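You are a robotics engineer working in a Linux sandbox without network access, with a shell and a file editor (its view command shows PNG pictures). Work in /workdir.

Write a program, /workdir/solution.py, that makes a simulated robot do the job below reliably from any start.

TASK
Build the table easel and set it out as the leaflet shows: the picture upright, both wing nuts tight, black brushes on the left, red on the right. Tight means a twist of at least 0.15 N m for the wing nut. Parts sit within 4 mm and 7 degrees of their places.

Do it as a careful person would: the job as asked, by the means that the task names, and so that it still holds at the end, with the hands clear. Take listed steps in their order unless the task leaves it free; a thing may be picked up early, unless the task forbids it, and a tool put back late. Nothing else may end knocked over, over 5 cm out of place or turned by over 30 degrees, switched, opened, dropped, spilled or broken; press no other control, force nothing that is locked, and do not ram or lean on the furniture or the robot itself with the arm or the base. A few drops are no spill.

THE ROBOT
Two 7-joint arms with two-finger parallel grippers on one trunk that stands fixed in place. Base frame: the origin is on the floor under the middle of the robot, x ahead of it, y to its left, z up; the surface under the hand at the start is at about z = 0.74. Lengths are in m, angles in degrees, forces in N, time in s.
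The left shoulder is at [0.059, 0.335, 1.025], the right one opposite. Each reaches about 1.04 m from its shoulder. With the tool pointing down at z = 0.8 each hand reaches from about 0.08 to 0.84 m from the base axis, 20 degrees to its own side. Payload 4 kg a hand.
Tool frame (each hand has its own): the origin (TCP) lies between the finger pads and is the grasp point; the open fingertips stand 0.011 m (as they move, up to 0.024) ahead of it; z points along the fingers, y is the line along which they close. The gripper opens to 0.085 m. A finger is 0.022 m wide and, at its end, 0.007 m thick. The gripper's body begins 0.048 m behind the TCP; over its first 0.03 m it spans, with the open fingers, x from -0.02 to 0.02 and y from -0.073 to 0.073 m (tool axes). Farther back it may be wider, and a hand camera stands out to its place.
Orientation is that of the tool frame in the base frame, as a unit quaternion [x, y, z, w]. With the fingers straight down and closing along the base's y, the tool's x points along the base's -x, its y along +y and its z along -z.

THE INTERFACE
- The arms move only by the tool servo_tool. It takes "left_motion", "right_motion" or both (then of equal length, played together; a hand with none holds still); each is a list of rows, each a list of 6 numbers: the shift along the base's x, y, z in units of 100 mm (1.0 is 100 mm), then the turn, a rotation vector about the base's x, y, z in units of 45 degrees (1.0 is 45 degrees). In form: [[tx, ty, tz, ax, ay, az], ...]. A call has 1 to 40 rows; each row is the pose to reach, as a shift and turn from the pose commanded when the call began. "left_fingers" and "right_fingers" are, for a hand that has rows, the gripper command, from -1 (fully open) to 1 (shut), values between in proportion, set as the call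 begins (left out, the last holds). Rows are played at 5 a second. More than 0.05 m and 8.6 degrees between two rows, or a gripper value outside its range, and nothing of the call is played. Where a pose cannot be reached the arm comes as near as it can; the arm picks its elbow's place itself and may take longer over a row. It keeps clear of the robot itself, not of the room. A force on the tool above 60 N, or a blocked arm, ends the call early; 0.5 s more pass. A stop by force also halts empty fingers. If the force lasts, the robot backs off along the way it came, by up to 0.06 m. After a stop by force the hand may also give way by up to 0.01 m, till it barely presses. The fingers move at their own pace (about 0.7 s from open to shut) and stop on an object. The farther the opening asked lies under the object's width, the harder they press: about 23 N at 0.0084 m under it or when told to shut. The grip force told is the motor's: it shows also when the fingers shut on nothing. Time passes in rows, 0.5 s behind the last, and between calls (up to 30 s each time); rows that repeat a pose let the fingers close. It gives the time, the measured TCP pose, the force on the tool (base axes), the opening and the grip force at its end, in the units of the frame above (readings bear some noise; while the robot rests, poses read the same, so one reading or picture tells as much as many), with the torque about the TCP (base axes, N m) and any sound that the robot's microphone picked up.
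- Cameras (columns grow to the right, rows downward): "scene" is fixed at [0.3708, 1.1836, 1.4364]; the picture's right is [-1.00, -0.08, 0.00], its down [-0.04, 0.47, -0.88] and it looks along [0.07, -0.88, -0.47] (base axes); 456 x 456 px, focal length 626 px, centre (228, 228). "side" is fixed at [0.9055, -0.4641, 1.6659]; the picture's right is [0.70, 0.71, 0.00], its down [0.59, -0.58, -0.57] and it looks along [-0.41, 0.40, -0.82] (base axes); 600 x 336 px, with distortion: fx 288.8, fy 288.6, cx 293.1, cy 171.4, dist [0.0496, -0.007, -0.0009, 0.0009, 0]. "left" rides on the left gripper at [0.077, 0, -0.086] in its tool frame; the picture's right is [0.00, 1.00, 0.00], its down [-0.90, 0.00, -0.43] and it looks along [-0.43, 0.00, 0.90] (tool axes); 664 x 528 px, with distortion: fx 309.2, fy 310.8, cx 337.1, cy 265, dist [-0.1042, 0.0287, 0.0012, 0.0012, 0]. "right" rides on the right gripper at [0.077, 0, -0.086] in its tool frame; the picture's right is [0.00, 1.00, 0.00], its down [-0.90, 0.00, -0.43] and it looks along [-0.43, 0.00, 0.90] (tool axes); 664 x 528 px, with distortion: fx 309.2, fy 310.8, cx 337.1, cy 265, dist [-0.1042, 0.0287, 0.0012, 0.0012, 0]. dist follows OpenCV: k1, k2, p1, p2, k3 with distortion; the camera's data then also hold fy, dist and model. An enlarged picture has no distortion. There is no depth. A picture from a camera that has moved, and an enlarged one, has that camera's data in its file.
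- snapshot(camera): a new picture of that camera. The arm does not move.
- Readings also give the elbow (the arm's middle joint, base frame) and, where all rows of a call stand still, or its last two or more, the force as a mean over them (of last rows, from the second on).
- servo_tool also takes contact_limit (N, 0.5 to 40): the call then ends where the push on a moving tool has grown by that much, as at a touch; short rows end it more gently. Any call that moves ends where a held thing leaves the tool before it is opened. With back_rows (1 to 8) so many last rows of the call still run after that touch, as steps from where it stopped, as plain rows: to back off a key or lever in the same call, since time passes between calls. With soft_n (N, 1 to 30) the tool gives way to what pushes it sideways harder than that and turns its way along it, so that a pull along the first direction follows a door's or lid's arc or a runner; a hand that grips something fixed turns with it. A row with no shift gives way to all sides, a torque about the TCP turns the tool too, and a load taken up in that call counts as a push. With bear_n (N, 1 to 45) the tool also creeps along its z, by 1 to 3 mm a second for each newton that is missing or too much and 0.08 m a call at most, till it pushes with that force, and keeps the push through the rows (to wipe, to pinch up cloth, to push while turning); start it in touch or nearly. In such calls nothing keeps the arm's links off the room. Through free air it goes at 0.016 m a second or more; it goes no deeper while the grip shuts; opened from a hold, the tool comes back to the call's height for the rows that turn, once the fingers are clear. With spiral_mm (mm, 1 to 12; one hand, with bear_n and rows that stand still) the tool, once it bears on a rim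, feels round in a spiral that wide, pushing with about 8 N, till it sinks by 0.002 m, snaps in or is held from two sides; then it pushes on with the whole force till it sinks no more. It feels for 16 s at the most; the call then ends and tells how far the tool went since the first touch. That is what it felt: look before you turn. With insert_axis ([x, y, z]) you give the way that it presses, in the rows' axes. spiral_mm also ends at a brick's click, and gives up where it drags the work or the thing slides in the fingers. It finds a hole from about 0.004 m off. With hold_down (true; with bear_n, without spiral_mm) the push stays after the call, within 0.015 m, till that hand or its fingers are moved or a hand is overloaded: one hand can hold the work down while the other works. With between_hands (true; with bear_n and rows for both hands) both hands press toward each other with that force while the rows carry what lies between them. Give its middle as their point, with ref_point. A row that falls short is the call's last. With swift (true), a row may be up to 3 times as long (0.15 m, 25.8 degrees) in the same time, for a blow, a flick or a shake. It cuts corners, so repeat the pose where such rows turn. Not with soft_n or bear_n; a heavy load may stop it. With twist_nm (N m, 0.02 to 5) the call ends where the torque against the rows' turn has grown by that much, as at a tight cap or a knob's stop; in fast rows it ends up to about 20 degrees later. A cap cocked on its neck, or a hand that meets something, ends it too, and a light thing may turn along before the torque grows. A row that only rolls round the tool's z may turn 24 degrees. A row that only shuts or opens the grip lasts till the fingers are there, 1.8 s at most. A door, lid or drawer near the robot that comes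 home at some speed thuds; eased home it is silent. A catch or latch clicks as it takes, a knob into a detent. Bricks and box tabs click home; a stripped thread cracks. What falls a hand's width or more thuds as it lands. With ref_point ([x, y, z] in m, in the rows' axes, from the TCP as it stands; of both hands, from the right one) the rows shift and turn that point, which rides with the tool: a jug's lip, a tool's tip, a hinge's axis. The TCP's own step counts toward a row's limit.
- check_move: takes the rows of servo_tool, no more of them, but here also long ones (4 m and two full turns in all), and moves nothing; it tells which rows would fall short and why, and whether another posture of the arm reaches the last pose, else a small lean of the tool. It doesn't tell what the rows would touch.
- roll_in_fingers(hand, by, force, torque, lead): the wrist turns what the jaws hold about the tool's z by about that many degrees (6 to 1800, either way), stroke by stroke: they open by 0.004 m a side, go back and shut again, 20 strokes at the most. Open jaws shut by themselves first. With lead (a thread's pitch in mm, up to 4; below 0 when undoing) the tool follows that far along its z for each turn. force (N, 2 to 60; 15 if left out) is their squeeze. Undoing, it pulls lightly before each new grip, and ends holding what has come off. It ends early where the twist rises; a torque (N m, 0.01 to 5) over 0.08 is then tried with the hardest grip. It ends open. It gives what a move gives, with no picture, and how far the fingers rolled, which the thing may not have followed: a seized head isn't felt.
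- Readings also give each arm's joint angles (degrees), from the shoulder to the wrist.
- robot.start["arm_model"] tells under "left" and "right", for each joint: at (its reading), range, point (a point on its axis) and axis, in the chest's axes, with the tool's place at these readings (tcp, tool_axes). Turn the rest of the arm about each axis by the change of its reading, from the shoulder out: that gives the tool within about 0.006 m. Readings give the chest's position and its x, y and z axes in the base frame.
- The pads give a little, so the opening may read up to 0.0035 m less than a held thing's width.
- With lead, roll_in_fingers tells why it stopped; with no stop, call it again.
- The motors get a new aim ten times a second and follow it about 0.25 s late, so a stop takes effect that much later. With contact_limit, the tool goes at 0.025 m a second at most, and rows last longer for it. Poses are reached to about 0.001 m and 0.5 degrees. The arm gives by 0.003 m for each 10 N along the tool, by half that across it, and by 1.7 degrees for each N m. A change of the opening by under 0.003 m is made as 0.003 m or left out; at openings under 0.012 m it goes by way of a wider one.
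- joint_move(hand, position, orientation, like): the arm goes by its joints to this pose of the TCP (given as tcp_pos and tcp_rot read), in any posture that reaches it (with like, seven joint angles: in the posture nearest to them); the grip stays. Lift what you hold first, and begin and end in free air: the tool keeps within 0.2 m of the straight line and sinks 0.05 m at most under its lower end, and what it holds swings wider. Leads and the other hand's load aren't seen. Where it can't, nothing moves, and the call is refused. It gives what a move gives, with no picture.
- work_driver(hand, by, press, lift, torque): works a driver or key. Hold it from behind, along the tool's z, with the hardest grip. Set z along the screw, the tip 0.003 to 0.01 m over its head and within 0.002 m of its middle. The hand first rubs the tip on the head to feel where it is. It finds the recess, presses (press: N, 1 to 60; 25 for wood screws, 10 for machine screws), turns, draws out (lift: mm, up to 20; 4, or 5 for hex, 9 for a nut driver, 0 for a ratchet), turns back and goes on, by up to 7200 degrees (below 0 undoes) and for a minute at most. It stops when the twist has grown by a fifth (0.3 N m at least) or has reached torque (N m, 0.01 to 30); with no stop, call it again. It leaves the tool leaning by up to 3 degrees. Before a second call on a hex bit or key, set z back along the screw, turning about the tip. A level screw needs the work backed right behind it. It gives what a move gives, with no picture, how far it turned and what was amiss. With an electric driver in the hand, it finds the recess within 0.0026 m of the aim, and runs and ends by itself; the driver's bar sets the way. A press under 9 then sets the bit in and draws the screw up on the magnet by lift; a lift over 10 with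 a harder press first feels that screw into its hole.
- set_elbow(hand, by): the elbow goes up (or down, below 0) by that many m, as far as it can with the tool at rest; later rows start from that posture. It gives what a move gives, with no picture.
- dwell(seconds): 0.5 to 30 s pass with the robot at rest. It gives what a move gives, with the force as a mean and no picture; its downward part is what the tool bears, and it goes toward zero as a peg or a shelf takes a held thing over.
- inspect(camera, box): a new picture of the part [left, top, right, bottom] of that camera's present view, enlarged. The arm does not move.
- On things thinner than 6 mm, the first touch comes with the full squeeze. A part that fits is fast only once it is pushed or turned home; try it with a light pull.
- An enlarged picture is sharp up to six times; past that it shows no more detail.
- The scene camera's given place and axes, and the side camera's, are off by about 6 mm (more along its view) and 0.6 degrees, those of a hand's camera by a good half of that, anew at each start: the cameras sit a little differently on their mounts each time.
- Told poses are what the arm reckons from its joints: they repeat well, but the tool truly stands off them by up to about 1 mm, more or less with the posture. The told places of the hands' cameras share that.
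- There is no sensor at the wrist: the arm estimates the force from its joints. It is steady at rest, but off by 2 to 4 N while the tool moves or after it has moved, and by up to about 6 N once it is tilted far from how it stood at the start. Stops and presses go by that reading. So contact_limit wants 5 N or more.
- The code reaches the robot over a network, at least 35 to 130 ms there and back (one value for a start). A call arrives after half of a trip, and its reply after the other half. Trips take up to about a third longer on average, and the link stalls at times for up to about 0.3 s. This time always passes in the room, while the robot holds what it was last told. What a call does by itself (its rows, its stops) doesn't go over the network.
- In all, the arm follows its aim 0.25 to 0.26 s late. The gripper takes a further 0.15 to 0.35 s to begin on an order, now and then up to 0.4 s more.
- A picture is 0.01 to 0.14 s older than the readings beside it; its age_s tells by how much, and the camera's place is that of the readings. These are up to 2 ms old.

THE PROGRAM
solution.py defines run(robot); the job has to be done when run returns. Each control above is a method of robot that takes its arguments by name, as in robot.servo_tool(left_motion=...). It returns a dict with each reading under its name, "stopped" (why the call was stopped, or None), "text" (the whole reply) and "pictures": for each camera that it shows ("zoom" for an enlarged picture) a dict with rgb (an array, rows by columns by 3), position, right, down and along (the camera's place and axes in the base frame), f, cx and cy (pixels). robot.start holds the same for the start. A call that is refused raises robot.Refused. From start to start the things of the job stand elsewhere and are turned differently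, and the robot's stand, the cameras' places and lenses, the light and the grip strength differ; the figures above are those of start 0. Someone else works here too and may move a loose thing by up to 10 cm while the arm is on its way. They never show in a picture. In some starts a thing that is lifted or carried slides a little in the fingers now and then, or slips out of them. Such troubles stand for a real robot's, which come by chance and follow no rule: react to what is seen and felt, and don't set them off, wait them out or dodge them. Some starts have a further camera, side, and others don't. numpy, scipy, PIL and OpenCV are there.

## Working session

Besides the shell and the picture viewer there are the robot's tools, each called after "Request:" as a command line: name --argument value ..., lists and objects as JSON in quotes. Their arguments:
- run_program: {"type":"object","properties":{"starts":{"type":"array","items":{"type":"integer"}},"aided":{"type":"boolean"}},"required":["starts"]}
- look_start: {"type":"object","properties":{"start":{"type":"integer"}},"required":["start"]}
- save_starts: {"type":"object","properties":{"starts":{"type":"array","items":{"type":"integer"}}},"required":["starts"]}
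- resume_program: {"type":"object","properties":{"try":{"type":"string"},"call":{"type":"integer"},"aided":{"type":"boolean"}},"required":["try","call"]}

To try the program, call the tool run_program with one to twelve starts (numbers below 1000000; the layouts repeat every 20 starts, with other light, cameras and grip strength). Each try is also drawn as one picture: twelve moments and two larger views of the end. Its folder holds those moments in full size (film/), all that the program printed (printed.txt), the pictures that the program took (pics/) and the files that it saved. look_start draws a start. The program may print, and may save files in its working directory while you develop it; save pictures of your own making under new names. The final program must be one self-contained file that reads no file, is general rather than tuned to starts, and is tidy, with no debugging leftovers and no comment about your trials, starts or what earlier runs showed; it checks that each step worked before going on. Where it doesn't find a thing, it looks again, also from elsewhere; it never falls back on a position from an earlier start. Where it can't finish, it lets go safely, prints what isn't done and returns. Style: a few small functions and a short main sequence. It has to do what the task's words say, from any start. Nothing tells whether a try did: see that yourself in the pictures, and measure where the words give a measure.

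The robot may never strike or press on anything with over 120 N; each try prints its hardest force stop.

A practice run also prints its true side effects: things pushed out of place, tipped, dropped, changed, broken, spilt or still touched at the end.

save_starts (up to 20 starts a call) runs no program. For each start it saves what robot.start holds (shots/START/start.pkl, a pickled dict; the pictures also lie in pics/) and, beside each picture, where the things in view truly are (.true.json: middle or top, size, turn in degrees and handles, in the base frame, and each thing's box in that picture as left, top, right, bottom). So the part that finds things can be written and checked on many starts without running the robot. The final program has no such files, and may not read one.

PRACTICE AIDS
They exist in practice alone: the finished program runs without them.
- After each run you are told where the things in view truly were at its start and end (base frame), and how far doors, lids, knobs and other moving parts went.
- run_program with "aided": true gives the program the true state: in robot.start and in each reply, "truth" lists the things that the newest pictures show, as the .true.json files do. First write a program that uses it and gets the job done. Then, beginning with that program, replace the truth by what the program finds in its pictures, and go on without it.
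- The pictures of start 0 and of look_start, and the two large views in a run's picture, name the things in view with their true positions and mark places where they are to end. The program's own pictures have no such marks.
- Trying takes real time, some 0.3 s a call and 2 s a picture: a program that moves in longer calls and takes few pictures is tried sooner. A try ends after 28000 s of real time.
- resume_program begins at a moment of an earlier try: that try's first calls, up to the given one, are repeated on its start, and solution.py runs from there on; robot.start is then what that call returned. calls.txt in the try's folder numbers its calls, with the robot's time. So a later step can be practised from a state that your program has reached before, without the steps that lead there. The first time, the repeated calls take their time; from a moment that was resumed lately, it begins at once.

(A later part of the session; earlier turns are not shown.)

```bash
        if left < 0.3 * MM or push > limit:
            break
        trim += 0.3 * (error - left * way)
        ahead = (place_of(hand.pose) - place_of(pose)) @ way + min(left + 1.5 * MM, 3 * MM)
        if hand.go(moved(pose, ahead * way + trim + (give - (give @ way) * way) * (push + 2) * (push > 1.5)), step=2 * MM):
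            raise Trouble('the push was stopped')
    trace('shove', left * 1000, push, (error - left * way) * 1000, calm - hand.force - push * way)
    hand.go(hand.felt, step=3 * MM)
    return left


def has_entered(hand, goal):
    """Tries the mouth of the seat with the load."""
    if hand.load.kind == 'peg':
        return shove(hand, goal.short(14 * MM) @ inv(hand.hold), goal.way, 15) < 7 * MM
    inside = max(goal.depth - 7 * MM, goal.drop)
    return feed(hand, goal, inside, 0.7 * MM, 6) < inside + 2.5 * MM


def enter(hand, seat, turned):
    """Gets the load into the mouth of its seat, pecking round where it should be if need be. Gives its goal."""
    for count, peck in enumerate(PECKS * 2):
        if count % 5 == 0:
            seen = line_up(hand, seat, turned, count == 0)
            across = np.linalg.svd(seen.way[None])[2][1:]
        goal = copy.copy(seen)
        goal.pose = moved(seen.pose, peck @ across * MM)
        if count:
            hand.go(goal.short(goal.depth + 2.5 * MM) @ inv(hand.hold), step=0.002)
        if has_entered(hand, goal):
            return goal
        hand.go(moved(hand.felt, (way_left(hand, goal) - goal.depth - 4 * MM) * goal.way), step=0.003)
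    raise Trouble(f'the {hand.load.kind} did not enter its seat')


def slide_home(hand, goal):
    """Takes a load that has entered its seat the rest of the way."""
    if way_left(hand, goal) > goal.drop + 7 * MM and feed(hand, goal, goal.drop + 4 * MM, 3 * MM, 8) > goal.drop + 7 * MM:
        raise Trouble(f'the {hand.load.kind} stuck on its way')
    if feed(hand, goal, goal.drop or -4 * MM, 0.7 * MM, 5) > goal.drop + 2.5 * MM:
        raise Trouble(f'the {hand.load.kind} did not go home')


def press_peg_home(hand, seat):
    """Pushes on the peg's head with the leading edge of the shut fingertips."""
    home = seat_of(hand.bench, seat)
    way, slant = home[:3, 0], shift(*carry(home, -0.016 * X) - place_of(hand.pose)) @ hand.pose
    pushing = slant @ at(11, 0, -finger_tip(0) + 1)
    hand.go(moved(hand.pose, -0.02 * way), step=0.008)
    hand.go(moved(pushing, -0.027 * way), step=0.008)
    hand.fingers(0)
    left = shove(hand, moved(pushing, 1.5 * MM * way), way, 36)
    hand.go(moved(hand.pose, -0.006 * way))
    return left


def hold_base_down(hand, busy, line_y):
    """Presses the base onto the table, clear of the other hand's poses and near the line that it pushes along."""
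    bench, side = hand.bench, SIDES[hand.side]
    others = np.concatenate([pose @ gripper_boxes(0.025) for pose in busy])
    things = np.concatenate([bench.screens(bench.base, hand.other.load), bench.clutter, bench.base.boxes[1:2]])
    hand.mind_surroundings()
    options = []
    places = (-62, 112, 18.4), (-62, 36, 18.4), (-15, 60, 18.4), (-15, 90, 18.4), (-62, -30, 18.4), (45, 128, 53.6)
    for (x, y, z), lean, yaw in itertools.product(places, (5, 15, 25, 35), (-90, 90, 0, 180)):
        pose = bench.base.pose @ at(x, y * side, z + 11 * np.sin(np.radians(lean))) @ rx(-lean * side) @ pointing(yaw, 0) @ at(z=-24.3)
        poses = [pose @ shift(z=-READY), pose]
        gap = min(clearance(pose @ gripper_boxes(0.0), others, 0.05) for pose in poses)
        if gap > 0.02:
            options.append((crowding(poses, 0.0, things) + abs(y * side * MM - line_y) * 8 + (0.05 - gap) * 30 + lean / 25, poses))
    options = [(cost + hand.chain.effort(poses, hand.joints), poses) for cost, poses in sorted(options, key=lambda option: option[0])[:30]]
    cost, (ready, pose) = min(options, key=lambda option: option[0], default=(np.inf, (None, None)))
    if not np.isfinite(cost):
        raise Trouble('there is no room to hold the base')
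    hand.fingers(0)
    hand.travel(ready, [pose])
    hand.go(moved(pose, 0.005 * Z), step=0.015)
    hand.follow([hand.pose] * 8, bear_n=36, hold_down=True, insert_axis=[0, 0, -1])
    trace('hold', cost, inv(bench.base.pose) @ pose, hand.force, inv(pose) @ hand.felt)


def put_in(hand, seat, goal):
    """Takes the load to its seat and leaves it there."""
    part, poses = hand.load, placing(goal, hand.grip)
    hand.travel(poses[0], poses[1:])
    checkpoint(hand.bench, 'hover ' + part.kind)
    if part.kind == 'nut':
        return screw_on(hand, seat, goal.turned)
    if part.kind == 'peg':
        hold_base_down(hand.other, poses, seat[1, 3])
        enter(hand, seat, goal.turned)
        hand.let_go()
        press_peg_home(hand, seat)
        hand.other.back_off(READY)
    else:
        slide_home(hand, enter(hand, seat, goal.turned))
        hand.let_go()
    hand.back_off(0.04)
    part.seat, part.pose = seat, seat_of(hand.bench, seat) @ (np.eye(4) if part.kind == 'picture' else goal.turned)


def set_down(hand, goal):
    """Leaves the load at a free place."""
    part, poses = hand.load, placing(goal, hand.grip)
    hand.travel(poses[0], poses[1:])
    see_held(hand, hand.look(np.r_[corners_of(part.boxes), around(hand.felt, 0.015)]))
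    feed(hand, goal, 0, 2 * MM, 5)
    hand.let_go()
    hand.back_off(0.04)
    part.pose, part.failed = goal.turned, []


def sits_in(hand, part, seat):
    """Looks whether the part is in its seat."""
    view = hand.look()
    see_easel(hand.bench, view)
    pose, support = refine([view], part.shape, part.pose, (2, 2, 2, 1.5, 1.5, 1.5), screens=hand.bench.screens(part))
    trace('seated', part.kind, inv(part.pose) @ pose, support)
    return True
E
python3 - <<'E'
s=open('dev/a_geometry.py').read()
s=s.replace("import functools","import copy\nimport functools")
open('dev/a_geometry.py','w').write(s)
s=open('dev/e_hand.py').read()
s=s.replace('''class Part:
''','''class Lost(Trouble):
    """A part is not where it was thought to be."""

    def __init__(self, part):
        super().__init__(f'the {part.kind} is not where it was')
        self.part = part


class Part:
''')
s=s.replace('''        self.seat = None        # once it is built in, its place in the base's frame
''','''        self.seat = None        # once it is built in, its place in the base's frame
        self.colour = None
        self.failed = []        # grips that did not work on it

    @property
    def middle(self):
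        corners = corners_of(self.shape.boxes)
        return carry(self.pose, (corners.min(axis=0) + corners.max(axis=0)) / 2)
''')
s=s.replace('''        self.hold = self.taken = None           # its pose in the tool's frame: now, and as it was taken
''','''        self.hold = self.taken = None           # its pose in the tool's frame: now, and as it was taken
        self.width = 0.0                        # the opening as it was taken
''')
s=s.replace('''        if self.load:
            self.load.pose = self.felt @ self.hold

    def follow(''','''        if self.load:
            self.load.pose = self.felt @ self.hold
            if self.opening < self.width - 3.5 * MM or 'left the tool' in (reply['stopped'] or ''):
                part, self.load, self.pose = self.load, None, self.felt
                raise Lost(part)

    def pick_up(self, part, hold):
        self.load, self.hold, self.taken, self.width = part, hold, hold, self.opening

    @property
    def grip(self):
        """The grip that the hand has on its load."""
        return types.SimpleNamespace(pose=inv(self.hold), width=self.width, open=self.width + 9 * MM)

    def let_go(self):
        self.load = None
        self.fingers(self.width + 9 * MM)

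    def back_off(self, distance):
        """Draws the fingers back along themselves."""
        start = self.felt if apart(self.pose, self.felt)[0] > 3 * MM else self.pose
        self.follow(line(start, start @ shift(z=-0.015), 0.005) + line(start @ shift(z=-0.015), start @ shift(z=-distance), 0.015))
        self.pose = self.felt

    def follow(''')
s=s.replace('''            reply = self.robot.servo_tool(**{self.side + '_motion': np.round(rows, 6).tolist()}, **options)
''','''            reply = self.robot.servo_tool(**{self.side + '_motion': np.round(rows, 6).tolist()}, **options)
''')
s=s.replace('''        points = self.unexplained(self.strays, 0.025)
''','''        points = self.unexplained(self.strays, 0.025)
        if self.parts:
            points = points[distance_to([self.base.boxes[0] @ np.diag([1, 1, 30, 1])], points[:, :3]) > 0.01]
''')
open('dev/e_hand.py','w').write(s)
s=open('dev/a_geometry.py').read()
s=s.replace("import itertools\n","import itertools\nimport types\n")
open('dev/a_geometry.py','w').write(s)
s=open('dev/i_handling.py').read()
s=s.replace("hand.pick_up(part, grip, shift","hand.pick_up(part, shift")
open('dev/i_handling.py','w').write(s)
s=open('dev/d_parts.py').read()
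s=s.replace("FULL_OPENING = 0.0853\n","FULL_OPENING = 0.0853\nTIPS = [0, 1, 5, 6]                             # which of the gripper's boxes are the fingers' ends\n")
s=s.replace("# The ways in which a loose part may lie on a level floor, its middle over the origin and its length along y.","# The ways in which a loose part may lie, the handiest first: its middle over the origin and its length along y.")
s=s.replace("for roll in (0, 90, 180, 270)],","for roll in (-90, 0, 180, 90)],")
s=s.replace("'ledge': [at(), at(z=20) @ ry(172), at(-11, 0, 24) @ ry(90), at(11, 0, 24) @ ry(-90)]","'ledge': [at(), at(-11, 0, 24) @ ry(90), at(11, 0, 24) @ ry(-90), at(z=19.5) @ ry(171)]")
s=s.replace("'picture': [at(-52.5, 0, 6) @ ry(90), at(52.5, 0, 6) @ ry(-90), at()]","'picture': [at(), at(-52.5, 0, 6) @ ry(90), at(52.5, 0, 6) @ ry(-90)]")
s=s.replace("[at(z=3.7) @ ry(9), at(z=14.2) @ ry(180), at(-4, 0, 24) @ ry(90), at(4, 0, 24) @ ry(-90)]","[at(z=3.7) @ ry(9), at(-4, 0, 24) @ ry(90), at(4, 0, 24) @ ry(-90), at(z=14.2) @ ry(180)]")
s=s.replace("[at(), at(z=16) @ ry(180), at(-8, 0, 23) @ ry(90)]","[at(), at(-8, 0, 23) @ ry(90), at(z=16) @ ry(180)]")
s=s.replace("FOOTPRINTS = {","LEANS = {'upright': 30, 'peg': 30, 'ledge': 10, 'clamp bar': 10, 'head rail': 20, 'nut': 22, 'palette': 10, 'pot': 15, 'brush': 20}\nFOOTPRINTS = {")
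open('dev/d_parts.py','w').write(s)

s=open('dev/f_survey.py').read()
a=s.index("def leads("); b=s.index("    low = points[:, 2] <")
s=s.replace("def leads(kind, points, count):","def leads(bench, kind, points, count):")
s=s.replace("    votes = np.minimum(cv2.GaussianBlur(tally(low * (0.06 + chroma_match(kind, points[:, 3:]))), (0, 0), 1.5), 1)",
"    weights = low * np.clip(bench.distances(points) / 0.012 - 0.25, 0, 1) ** 2 * (0.06 + chroma_match(kind, points[:, 3:]))\n    votes = np.minimum(cv2.GaussianBlur(tally(weights), (0, 0), 1.5), 1)")
s=s.replace("leads(kind, bench.unexplained(points, 0.005), 4)","leads(bench, kind, points, 4)")
s=s.replace('''    for kind, count in COUNTS.items():
        while len(bench.all(kind)) < count:
            add_loose(bench, kind, place_of(bench.base.pose))
''','')
a=s.index("def add_loose"); b=s.index("def survey")
s=s[:a]+s[b:]
s=s.replace('''        if support < 0.4:
            bench.parts.remove(part)
''','''        if part.kind == 'brush':
            colour = np.median(view.sample(view.rgb, view.project(carry(part.pose, np.outer(np.arange(50, 105, 5) * MM, Z)))), axis=0)
            part.colour = 'red' if colour[0] > 1.4 * colour[1] + 10 else 'black'
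            trace(part.colour, colour)
        if support < 0.4:
            bench.parts.remove(part)
''')
open('dev/f_survey.py','w').write(s)
s=open('dev/e_hand.py').read()
a=s.index("    def unexplained"); b=s.index("        if self.parts:")
s=s[:a]+'''    def distances(self, points):
        """How far each point lies from the nearest part, the trays' bare floors aside."""
        return distance_to([box for part in self.parts for box in part.boxes[part.kind in PACKED:]], points[:, :3])

    def note(self, points):
        """Keeps the points that no part accounts for, and makes columns to keep clear of where they crowd."""
        distances = self.distances(points)
        self.strays, points = points[distances > 0.005], points[distances > 0.025]
'''+s[b:]
open('dev/e_hand.py','w').write(s)
s=open('dev/d_parts.py').read()
a=s.index("COUNTS = {"); b=s.index("\n# The ways in which")
s=s[:a]+s[b:]
open('dev/d_parts.py','w').write(s)
s=open('dev/devtail.py').read()
s=s.replace("clutter=bench.clutter,","clutter=bench.clutter, strays=np.float32(bench.strays) if full else None,").replace("def state_of(bench):","def state_of(bench, full=False):")
s=s.replace("STATES[SPY.n] = state_of(bench)","STATES[SPY.n] = state_of(bench, True)")
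s=s.replace("    bench.clutter = st['clutter']\n","    bench.clutter = st['clutter']\n    if st.get('strays') is not None: bench.strays = st['strays'].astype(float)\n")
s=s.replace("h.taken = d.get('taken')","h.taken = d.get('taken'); h.width = d.get('width', 0)").replace("taken=h.taken,","taken=h.taken, width=h.width,")
open('dev/devtail.py','w').write(s)
E
cat > dev/k_job.py <<'E'


# ----------------------------------------------------------------------------------------------
# The job
# ----------------------------------------------------------------------------------------------
# The leaflet's steps: the kind of part, its colour, and its seat in the base's frame.
STEPS = [
    ('upright', None, FOOT @ at(0, -60)), ('upright', None, FOOT @ at(0, 60)),
    ('peg', None, FOOT @ at(-9, 60, 50)), ('peg', None, FOOT @ at(-9, -60, 50)),
    ('ledge', None, FOOT @ at(-7, 0, 57)), ('picture', None, FOOT @ at(-15.5, 0, 73)),
    ('clamp bar', None, FOOT @ at(-7, 0, 178)), ('head rail', None, FOOT @ at(0, 0, 205)),
    ('washer', None, FOOT @ at(0, 60, 215)), ('washer', None, FOOT @ at(0, -60, 215)),
    ('nut', None, FOOT @ at(0, 60, 217)), ('nut', None, FOOT @ at(0, -60, 217)),
    ('palette', None, at(-64.2, 0, 18.4)), ('pot', None, at(-62.2, 112.2, 18.4)), ('pot', None, at(-62.2, -112.2, 18.4)),
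    ('brush', 'black', at(72, 128.2, 18.4)), ('brush', 'black', at(18, 128.2, 18.4)),
    ('brush', 'red', at(72, -128.2, 18.4)), ('brush', 'red', at(18, -128.2, 18.4)),
]


def loose_parts(bench, kind, colour):
    """The parts of that kind that are still to be built in. If none is known, one is searched for."""
    parts = [part for part in bench.all(kind) if part.seat is None and part.colour == colour]
    if not parts:
        parts = [Part(kind, find(bench, kind, place_of(bench.base.pose), bench.strays))]
        parts[0].colour = colour
        bench.parts += parts
        bench.note(bench.strays)
    return parts


def refind(bench, part):
    """Searches for a part that was dropped or has been moved."""
    bench.parts.remove(part)
    part.pose, part.failed = find(bench, part.kind, np.array([*part.middle[:2], TABLE])), []
    bench.parts.append(part)
    bench.note(bench.strays)


def fit(bench, kind, colour, seat):
    """Puts a part in its seat or, if no grip serves for that, sets it down in a handier way. Tells which it did."""
    plans = [(plan(bench, part, seat_goals(part, seat_of(bench, seat))), part) for part in loose_parts(bench, kind, colour)]
    (cost, hand, grip, goal), part = min(plans, key=lambda option: option[0][0])
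    if hand:
        take(hand, part, grip, placing(goal, grip))
        put_in(hand, seat, goal)
        return sits_in(hand, part, seat)
    cost, hand, grip, goal = plan(bench, part, rest_goals(bench, part, part.pose))
    if not hand:
        raise Trouble(f'no grip on the {kind} is within reach')
    take(hand, part, grip, placing(goal, grip))
    set_down(hand, goal)
    checkpoint(bench, 'set down ' + kind)
    return False


def free_hands(bench):
    """After a trouble: draws the hands back, and sets down what they hold."""
    for hand in bench.hands.values():
        hand.pose = hand.felt
        if hand.load:
            hand.go(moved(hand.pose, 0.02 * hand.load.pose[:3, 2]), step=0.005, contact_limit=12)
            goal = plan(bench, hand.load, rest_goals(bench, hand.load, rx(180)), hand)[3]
            if goal:
                set_down(hand, goal)
        elif hand.gap_finder()(hand.pose) < ROOM:
            hand.back_off(0.04)


def do_step(bench, kind, colour, seat):
    """Tries one of the leaflet's steps till it is done. Tells whether it is."""
    lost = None
    for _ in range(7):
        try:
            if lost:
                refind(bench, lost)
            lost = None
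            if fit(bench, kind, colour, seat):
                return True
        except Trouble as trouble:
            trace('TROUBLE', kind, trouble)
            if lost:
                return False
            lost = getattr(trouble, 'part', None)
            free_hands(bench)
    return False
E
cat > dev/j_nuts.py <<'E'


def screw_on(hand, seat, turned):
    goal = line_up(hand, seat, turned, True)
    feed(hand, goal, goal.drop, 0.7 * MM, 6)
    part = hand.load
    hand.let_go()
    hand.back_off(0.04)
    part.seat, part.pose = seat, goal.pose
E
cat > dev/offsim.py <<'E'
# offline kinematic run of the whole job: offsim.py [-v] n..
import sys; A=sys.argv[1:]; __name__='x'
exec(open('/workdir/dev/plantest.py').read()); exec(open('/workdir/dev/fake.py').read())
NUTS=pickle.load(open('/workdir/dev/nuts.pkl','rb')) if os.path.exists('/workdir/dev/nuts.pkl') else {}
Hand.look=_look; checkpoint=lambda *a:0; LOG=[]
def trace(*a):
    LOG.append(a)
    if '-v' in A and a[0] in ('plan','TROUBLE','hold','short','stroke'): print('  ',*map(fmt,a))
refine=lambda views,shape,pose,*a,**k:(pose,1.0); relocate=refine
View.__init__.__defaults__; _take=take
def take(hand,part,grip,then):
    _f=hand.fingers
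    def f(o):
        if o==0: R.width[hand.side]=grip.width
        _f(o)
    hand.fingers=f
    try: _take(hand,part,grip,then)
    finally: del hand.fingers
    OUT.append('%s %s%.1f'%(part.kind[:3],hand.side[0],[l for l in LOG if l[0]=='plan' and len(l)>5 and l[5] is grip.pose][-1][2]))
_drive=Hand.drive
def drive(self,*a):
    gap=self.gap_finder(); g=[]; R.watch=lambda s,T:g.append(gap(T)); _drive(self,*a); R.watch=None
    if min(g)<0.002: OUT.append('[gap %.0f]'%(min(g)*1000))
Hand.drive=drive
def world(n):
    b=make(n); T=truth(n); bar=T['easel clamp bar'][0]; rng=np.random.default_rng(n)
    if n in (1,5,6,17): b.all('clamp bar')[0].pose=shift(*bar[:2],.74+.005*(n==6))@rz(bar[3])@RESTS['clamp bar'][0]
    for p,c in zip(b.all('brush'),('black','red','black','red')): p.colour=c
    t=b.all('small tray')[0].pose
    for P in NUTS.get(n,{}).get('nuts') or [t@at(-120,40,6)@rz(rng.uniform(0,360))@RESTS['nut'][1],t@at(-60,-170,0)@rz(rng.uniform(0,360))@RESTS['nut'][2]]: b.parts.append(Part('nut',P))
    return b.parts,NUTS.get(n,{}).get('clutter',NO_BOXES)
if 'lib' not in A:
  for n in [int(a) for a in A if a[0]!='-']:
    R=Fake(n); b=Bench(R); b.parts,b.clutter=world(n); OUT=[]; t=time.time()
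    for h in b.hands.values(): h.park()
    for kind,colour,seat in STEPS:
        k=len(LOG)
        try: ok=do_step(b,kind,colour,seat)
        except Trouble as e: ok=False; OUT.append('EXC '+str(e))
        OUT+=['T:'+str(l[2])[:30] for l in LOG[k:] if l[0]=='TROUBLE'][:2]
        if not ok:
            OUT.append(kind+' FAIL'); p=[p for p in b.all(kind) if p.seat is None and p.colour==colour][0]; p.pose=seat_of(b,seat); p.seat=seat
            for h in b.hands.values(): h.load=None
    print(n,'cpu %.0f sim %.0f swing %.0f calls %d'%(time.time()-t,R.t,R.swing,R.n),' '.join(OUT),flush=True)
E
timeout 500 python3 dev/offsim.py -v 0 2>&1 | tail -50 | cut -c1-220
```

```text
   plan upright 1.51 26 left <-8.3 0.0 164.4|0.0 150.0 -0.0> <0.0 0.0 0.0|0.0 0.0 0.0>
   plan upright 1.68 26 left <-8.3 0.0 164.4|0.0 150.0 -0.0> <0.0 0.0 0.0|0.0 0.0 0.0>
   plan upright 1.85 26 left <0.0 8.3 139.4|110.4 -110.4 29.6> <0.0 0.0 0.0|0.0 0.0 0.0>
   plan peg 2.21 26 right <-22.9 0.0 18.3|0.0 165.0 0.0> <0.0 0.0 0.0|30.0 0.0 0.0>
   plan peg 2.25 26 right <-22.9 0.0 18.3|0.0 165.0 0.0> <0.0 0.0 0.0|30.0 0.0 0.0>
   hold 2.61 <45.0 138.3 80.3|113.4 113.4 -25.1> [0. 0. 0.] <-2.1 0.0 -4.5|-0.0 0.0 -0.0>
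   plan peg 1.96 26 right <-22.9 0.0 18.3|0.0 165.0 0.0> <0.0 0.0 0.0|30.0 0.0 0.0>
   hold 2.03 <-15.0 92.1 43.6|124.7 124.7 -5.4> [0. 0. 0.] <-0.4 0.0 -5.0|0.0 -0.0 0.0>
   plan ledge 2.8 1 left <-0.0 88.2 24.9|105.4 105.4 -36.3> <0.0 0.0 0.0|0.0 0.0 0.0>
   plan picture 0.239 2 left <0.0 -0.0 109.3|127.3 127.3 -0.0> <-0.1 0.0 0.9|0.0 -9.0 0.0>
   plan clamp bar 0.954 5 left <-0.0 4.6 19.5|116.4 116.4 -20.5> <0.0 0.0 0.0|0.0 0.0 0.0>
   plan head rail 1.17 11 left <-0.0 6.3 22.2|116.4 116.4 -20.5> <0.0 0.0 0.0|0.0 0.0 0.0>
   plan washer 1.75 26 right <0.0 -6.1 23.6|-107.3 -107.3 -33.8> <0.0 0.0 0.0|0.0 0.0 -30.0>
   plan washer 1.71 26 right <0.0 -6.1 23.6|-107.3 -107.3 -33.8> <0.0 0.0 0.0|0.0 0.0 -30.0>
   plan washer 1.49 26 right <0.0 -2.1 24.0|-116.4 -116.4 -20.5> <0.0 0.0 0.0|0.0 0.0 -30.0>
   plan nut inf 0
   plan nut inf 0
   plan nut 6.05 26 right <-17.8 -6.1 12.6|-17.4 103.9 13.3> <527.0 90.0 758.4|0.0 0.0 0.0>
   plan nut inf 0
   plan nut inf 0
   plan nut 6.15 26 left <-3.6 0.0 28.3|0.0 165.0 0.0> <467.0 45.0 758.4|0.0 0.0 0.0>
   plan nut 1.43 14 left <0.0 3.8 28.3|122.0 -122.0 10.7> <0.0 0.0 0.0|0.0 0.0 60.0>
   plan nut inf 0
   plan nut inf 0
   plan nut 3.92 26 right <-24.3 4.4 9.0|-74.1 61.1 -61.1> <474.8 49.5 765.4|111.1 50.6 -121.5>
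   plan nut inf 0
   plan nut 4.63 26 left <-18.1 -6.2 17.8|-146.2 -24.5 -84.4> <467.0 45.0 758.4|0.0 0.0 0.0>
   plan nut 1.93 20 right <0.0 -3.3 29.1|-116.4 -116.4 -20.5> <0.0 0.0 0.0|0.0 0.0 -30.0>
   plan palette 1.08 9 right <0.0 -0.0 24.4|127.3 127.3 -0.0> <0.0 0.0 0.0|0.0 0.0 0.0>
   plan pot 2.23 36 right <0.0 -0.0 37.7|127.3 127.3 -0.0> <0.0 0.0 0.0|0.0 0.0 0.0>
   plan pot 1.66 26 right <-2.4 -4.2 40.3|-142.5 -82.3 -31.6> <0.0 0.0 0.0|0.0 0.0 0.0>
   plan pot 1.7 26 right <-0.0 -0.0 37.7|173.9 46.6 -0.0> <0.0 0.0 0.0|0.0 0.0 0.0>
   plan brush 3.36 26 left <-8.1 4.7 108.4|35.9 134.1 -13.8> <0.0 0.0 0.0|0.0 0.0 0.0>
   plan brush 4.49 18 right <-8.9 0.0 105.2|0.0 122.0 0.0> <0.0 0.0 0.0|0.0 0.0 0.0>
   plan brush 2.63 13 right <-9.3 0.0 108.4|0.0 138.0 0.0> <0.0 0.0 0.0|0.0 0.0 30.0>
   plan brush 0.847 17 right <-8.2 4.7 107.0|33.9 126.4 -15.8> <0.0 0.0 0.0|0.0 0.0 60.0>
   plan brush 1.1 26 right <-9.3 0.0 108.4|0.0 138.0 0.0> <0.0 0.0 0.0|0.0 0.0 30.0>
   plan brush 0.465 22 right <-8.2 4.7 107.0|33.9 126.4 -15.8> <0.0 0.0 0.0|0.0 0.0 0.0>
0 cpu 53 sim 838 swing 79 calls 526 upr l1.5 upr l1.9 peg r2.3 peg r2.0 led l2.8 pic l0.2 cla l1.0 hea l1.2 was r1.7 was r1.5 nut r6.0 nut l6.1 nut l1.4 nut r3.9 nut l4.6 nut r1.9 pal r1.1 pot r1.7 pot r1.7 bru l3.4 bru 
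```

```bash
cd /workdir; wc dev/*.py
```

```text
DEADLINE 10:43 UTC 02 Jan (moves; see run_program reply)
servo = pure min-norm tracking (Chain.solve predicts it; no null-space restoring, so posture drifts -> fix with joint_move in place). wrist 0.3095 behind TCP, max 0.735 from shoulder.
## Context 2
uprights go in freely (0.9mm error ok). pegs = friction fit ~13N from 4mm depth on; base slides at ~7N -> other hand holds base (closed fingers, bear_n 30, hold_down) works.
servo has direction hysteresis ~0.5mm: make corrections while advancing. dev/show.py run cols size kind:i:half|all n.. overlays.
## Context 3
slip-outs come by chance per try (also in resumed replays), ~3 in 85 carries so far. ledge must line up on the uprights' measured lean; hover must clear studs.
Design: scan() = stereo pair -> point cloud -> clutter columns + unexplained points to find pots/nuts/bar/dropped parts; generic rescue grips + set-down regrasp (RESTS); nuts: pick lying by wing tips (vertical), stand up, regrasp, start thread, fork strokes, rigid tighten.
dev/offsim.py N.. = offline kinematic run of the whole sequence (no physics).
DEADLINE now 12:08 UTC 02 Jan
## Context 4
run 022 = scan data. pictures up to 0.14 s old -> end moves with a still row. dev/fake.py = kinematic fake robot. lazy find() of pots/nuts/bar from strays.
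   243   1291   9881 dev/a_geometry.py
   201   1507  12056 dev/b_view.py
   112    797   6664 dev/c_kin.py
   179   1345   9184 dev/d_parts.py
    72    458   4042 dev/devtail.py
    26     63   1751 dev/dim_base.py
    33     77   2386 dev/dim_left.py
    31     91   2839 dev/dim_right.py
   346   1917  16905 dev/e_hand.py
   240   1634  12970 dev/f_survey.py
    40    347   2791 dev/fake.py
   221   1866  13152 dev/g_grips.py
   104    724   5719 dev/h_seeing.py
   204   1250  10067 dev/i_handling.py
     9     27    232 dev/j_nuts.py
    85    442   3707 dev/k_job.py
    16     35    910 dev/kin.py
    49    398   2527 dev/lib0.py
    17     44    885 dev/m1.py
    20     67   1347 dev/main.py
    14     41    649 dev/mont.py
    44    196   2450 dev/offsim.py
    28    102   2098 dev/plantest.py
    21     75   1265 dev/show.py
   107    393   6350 dev/tools.py
  2462  15187 132827 total
```

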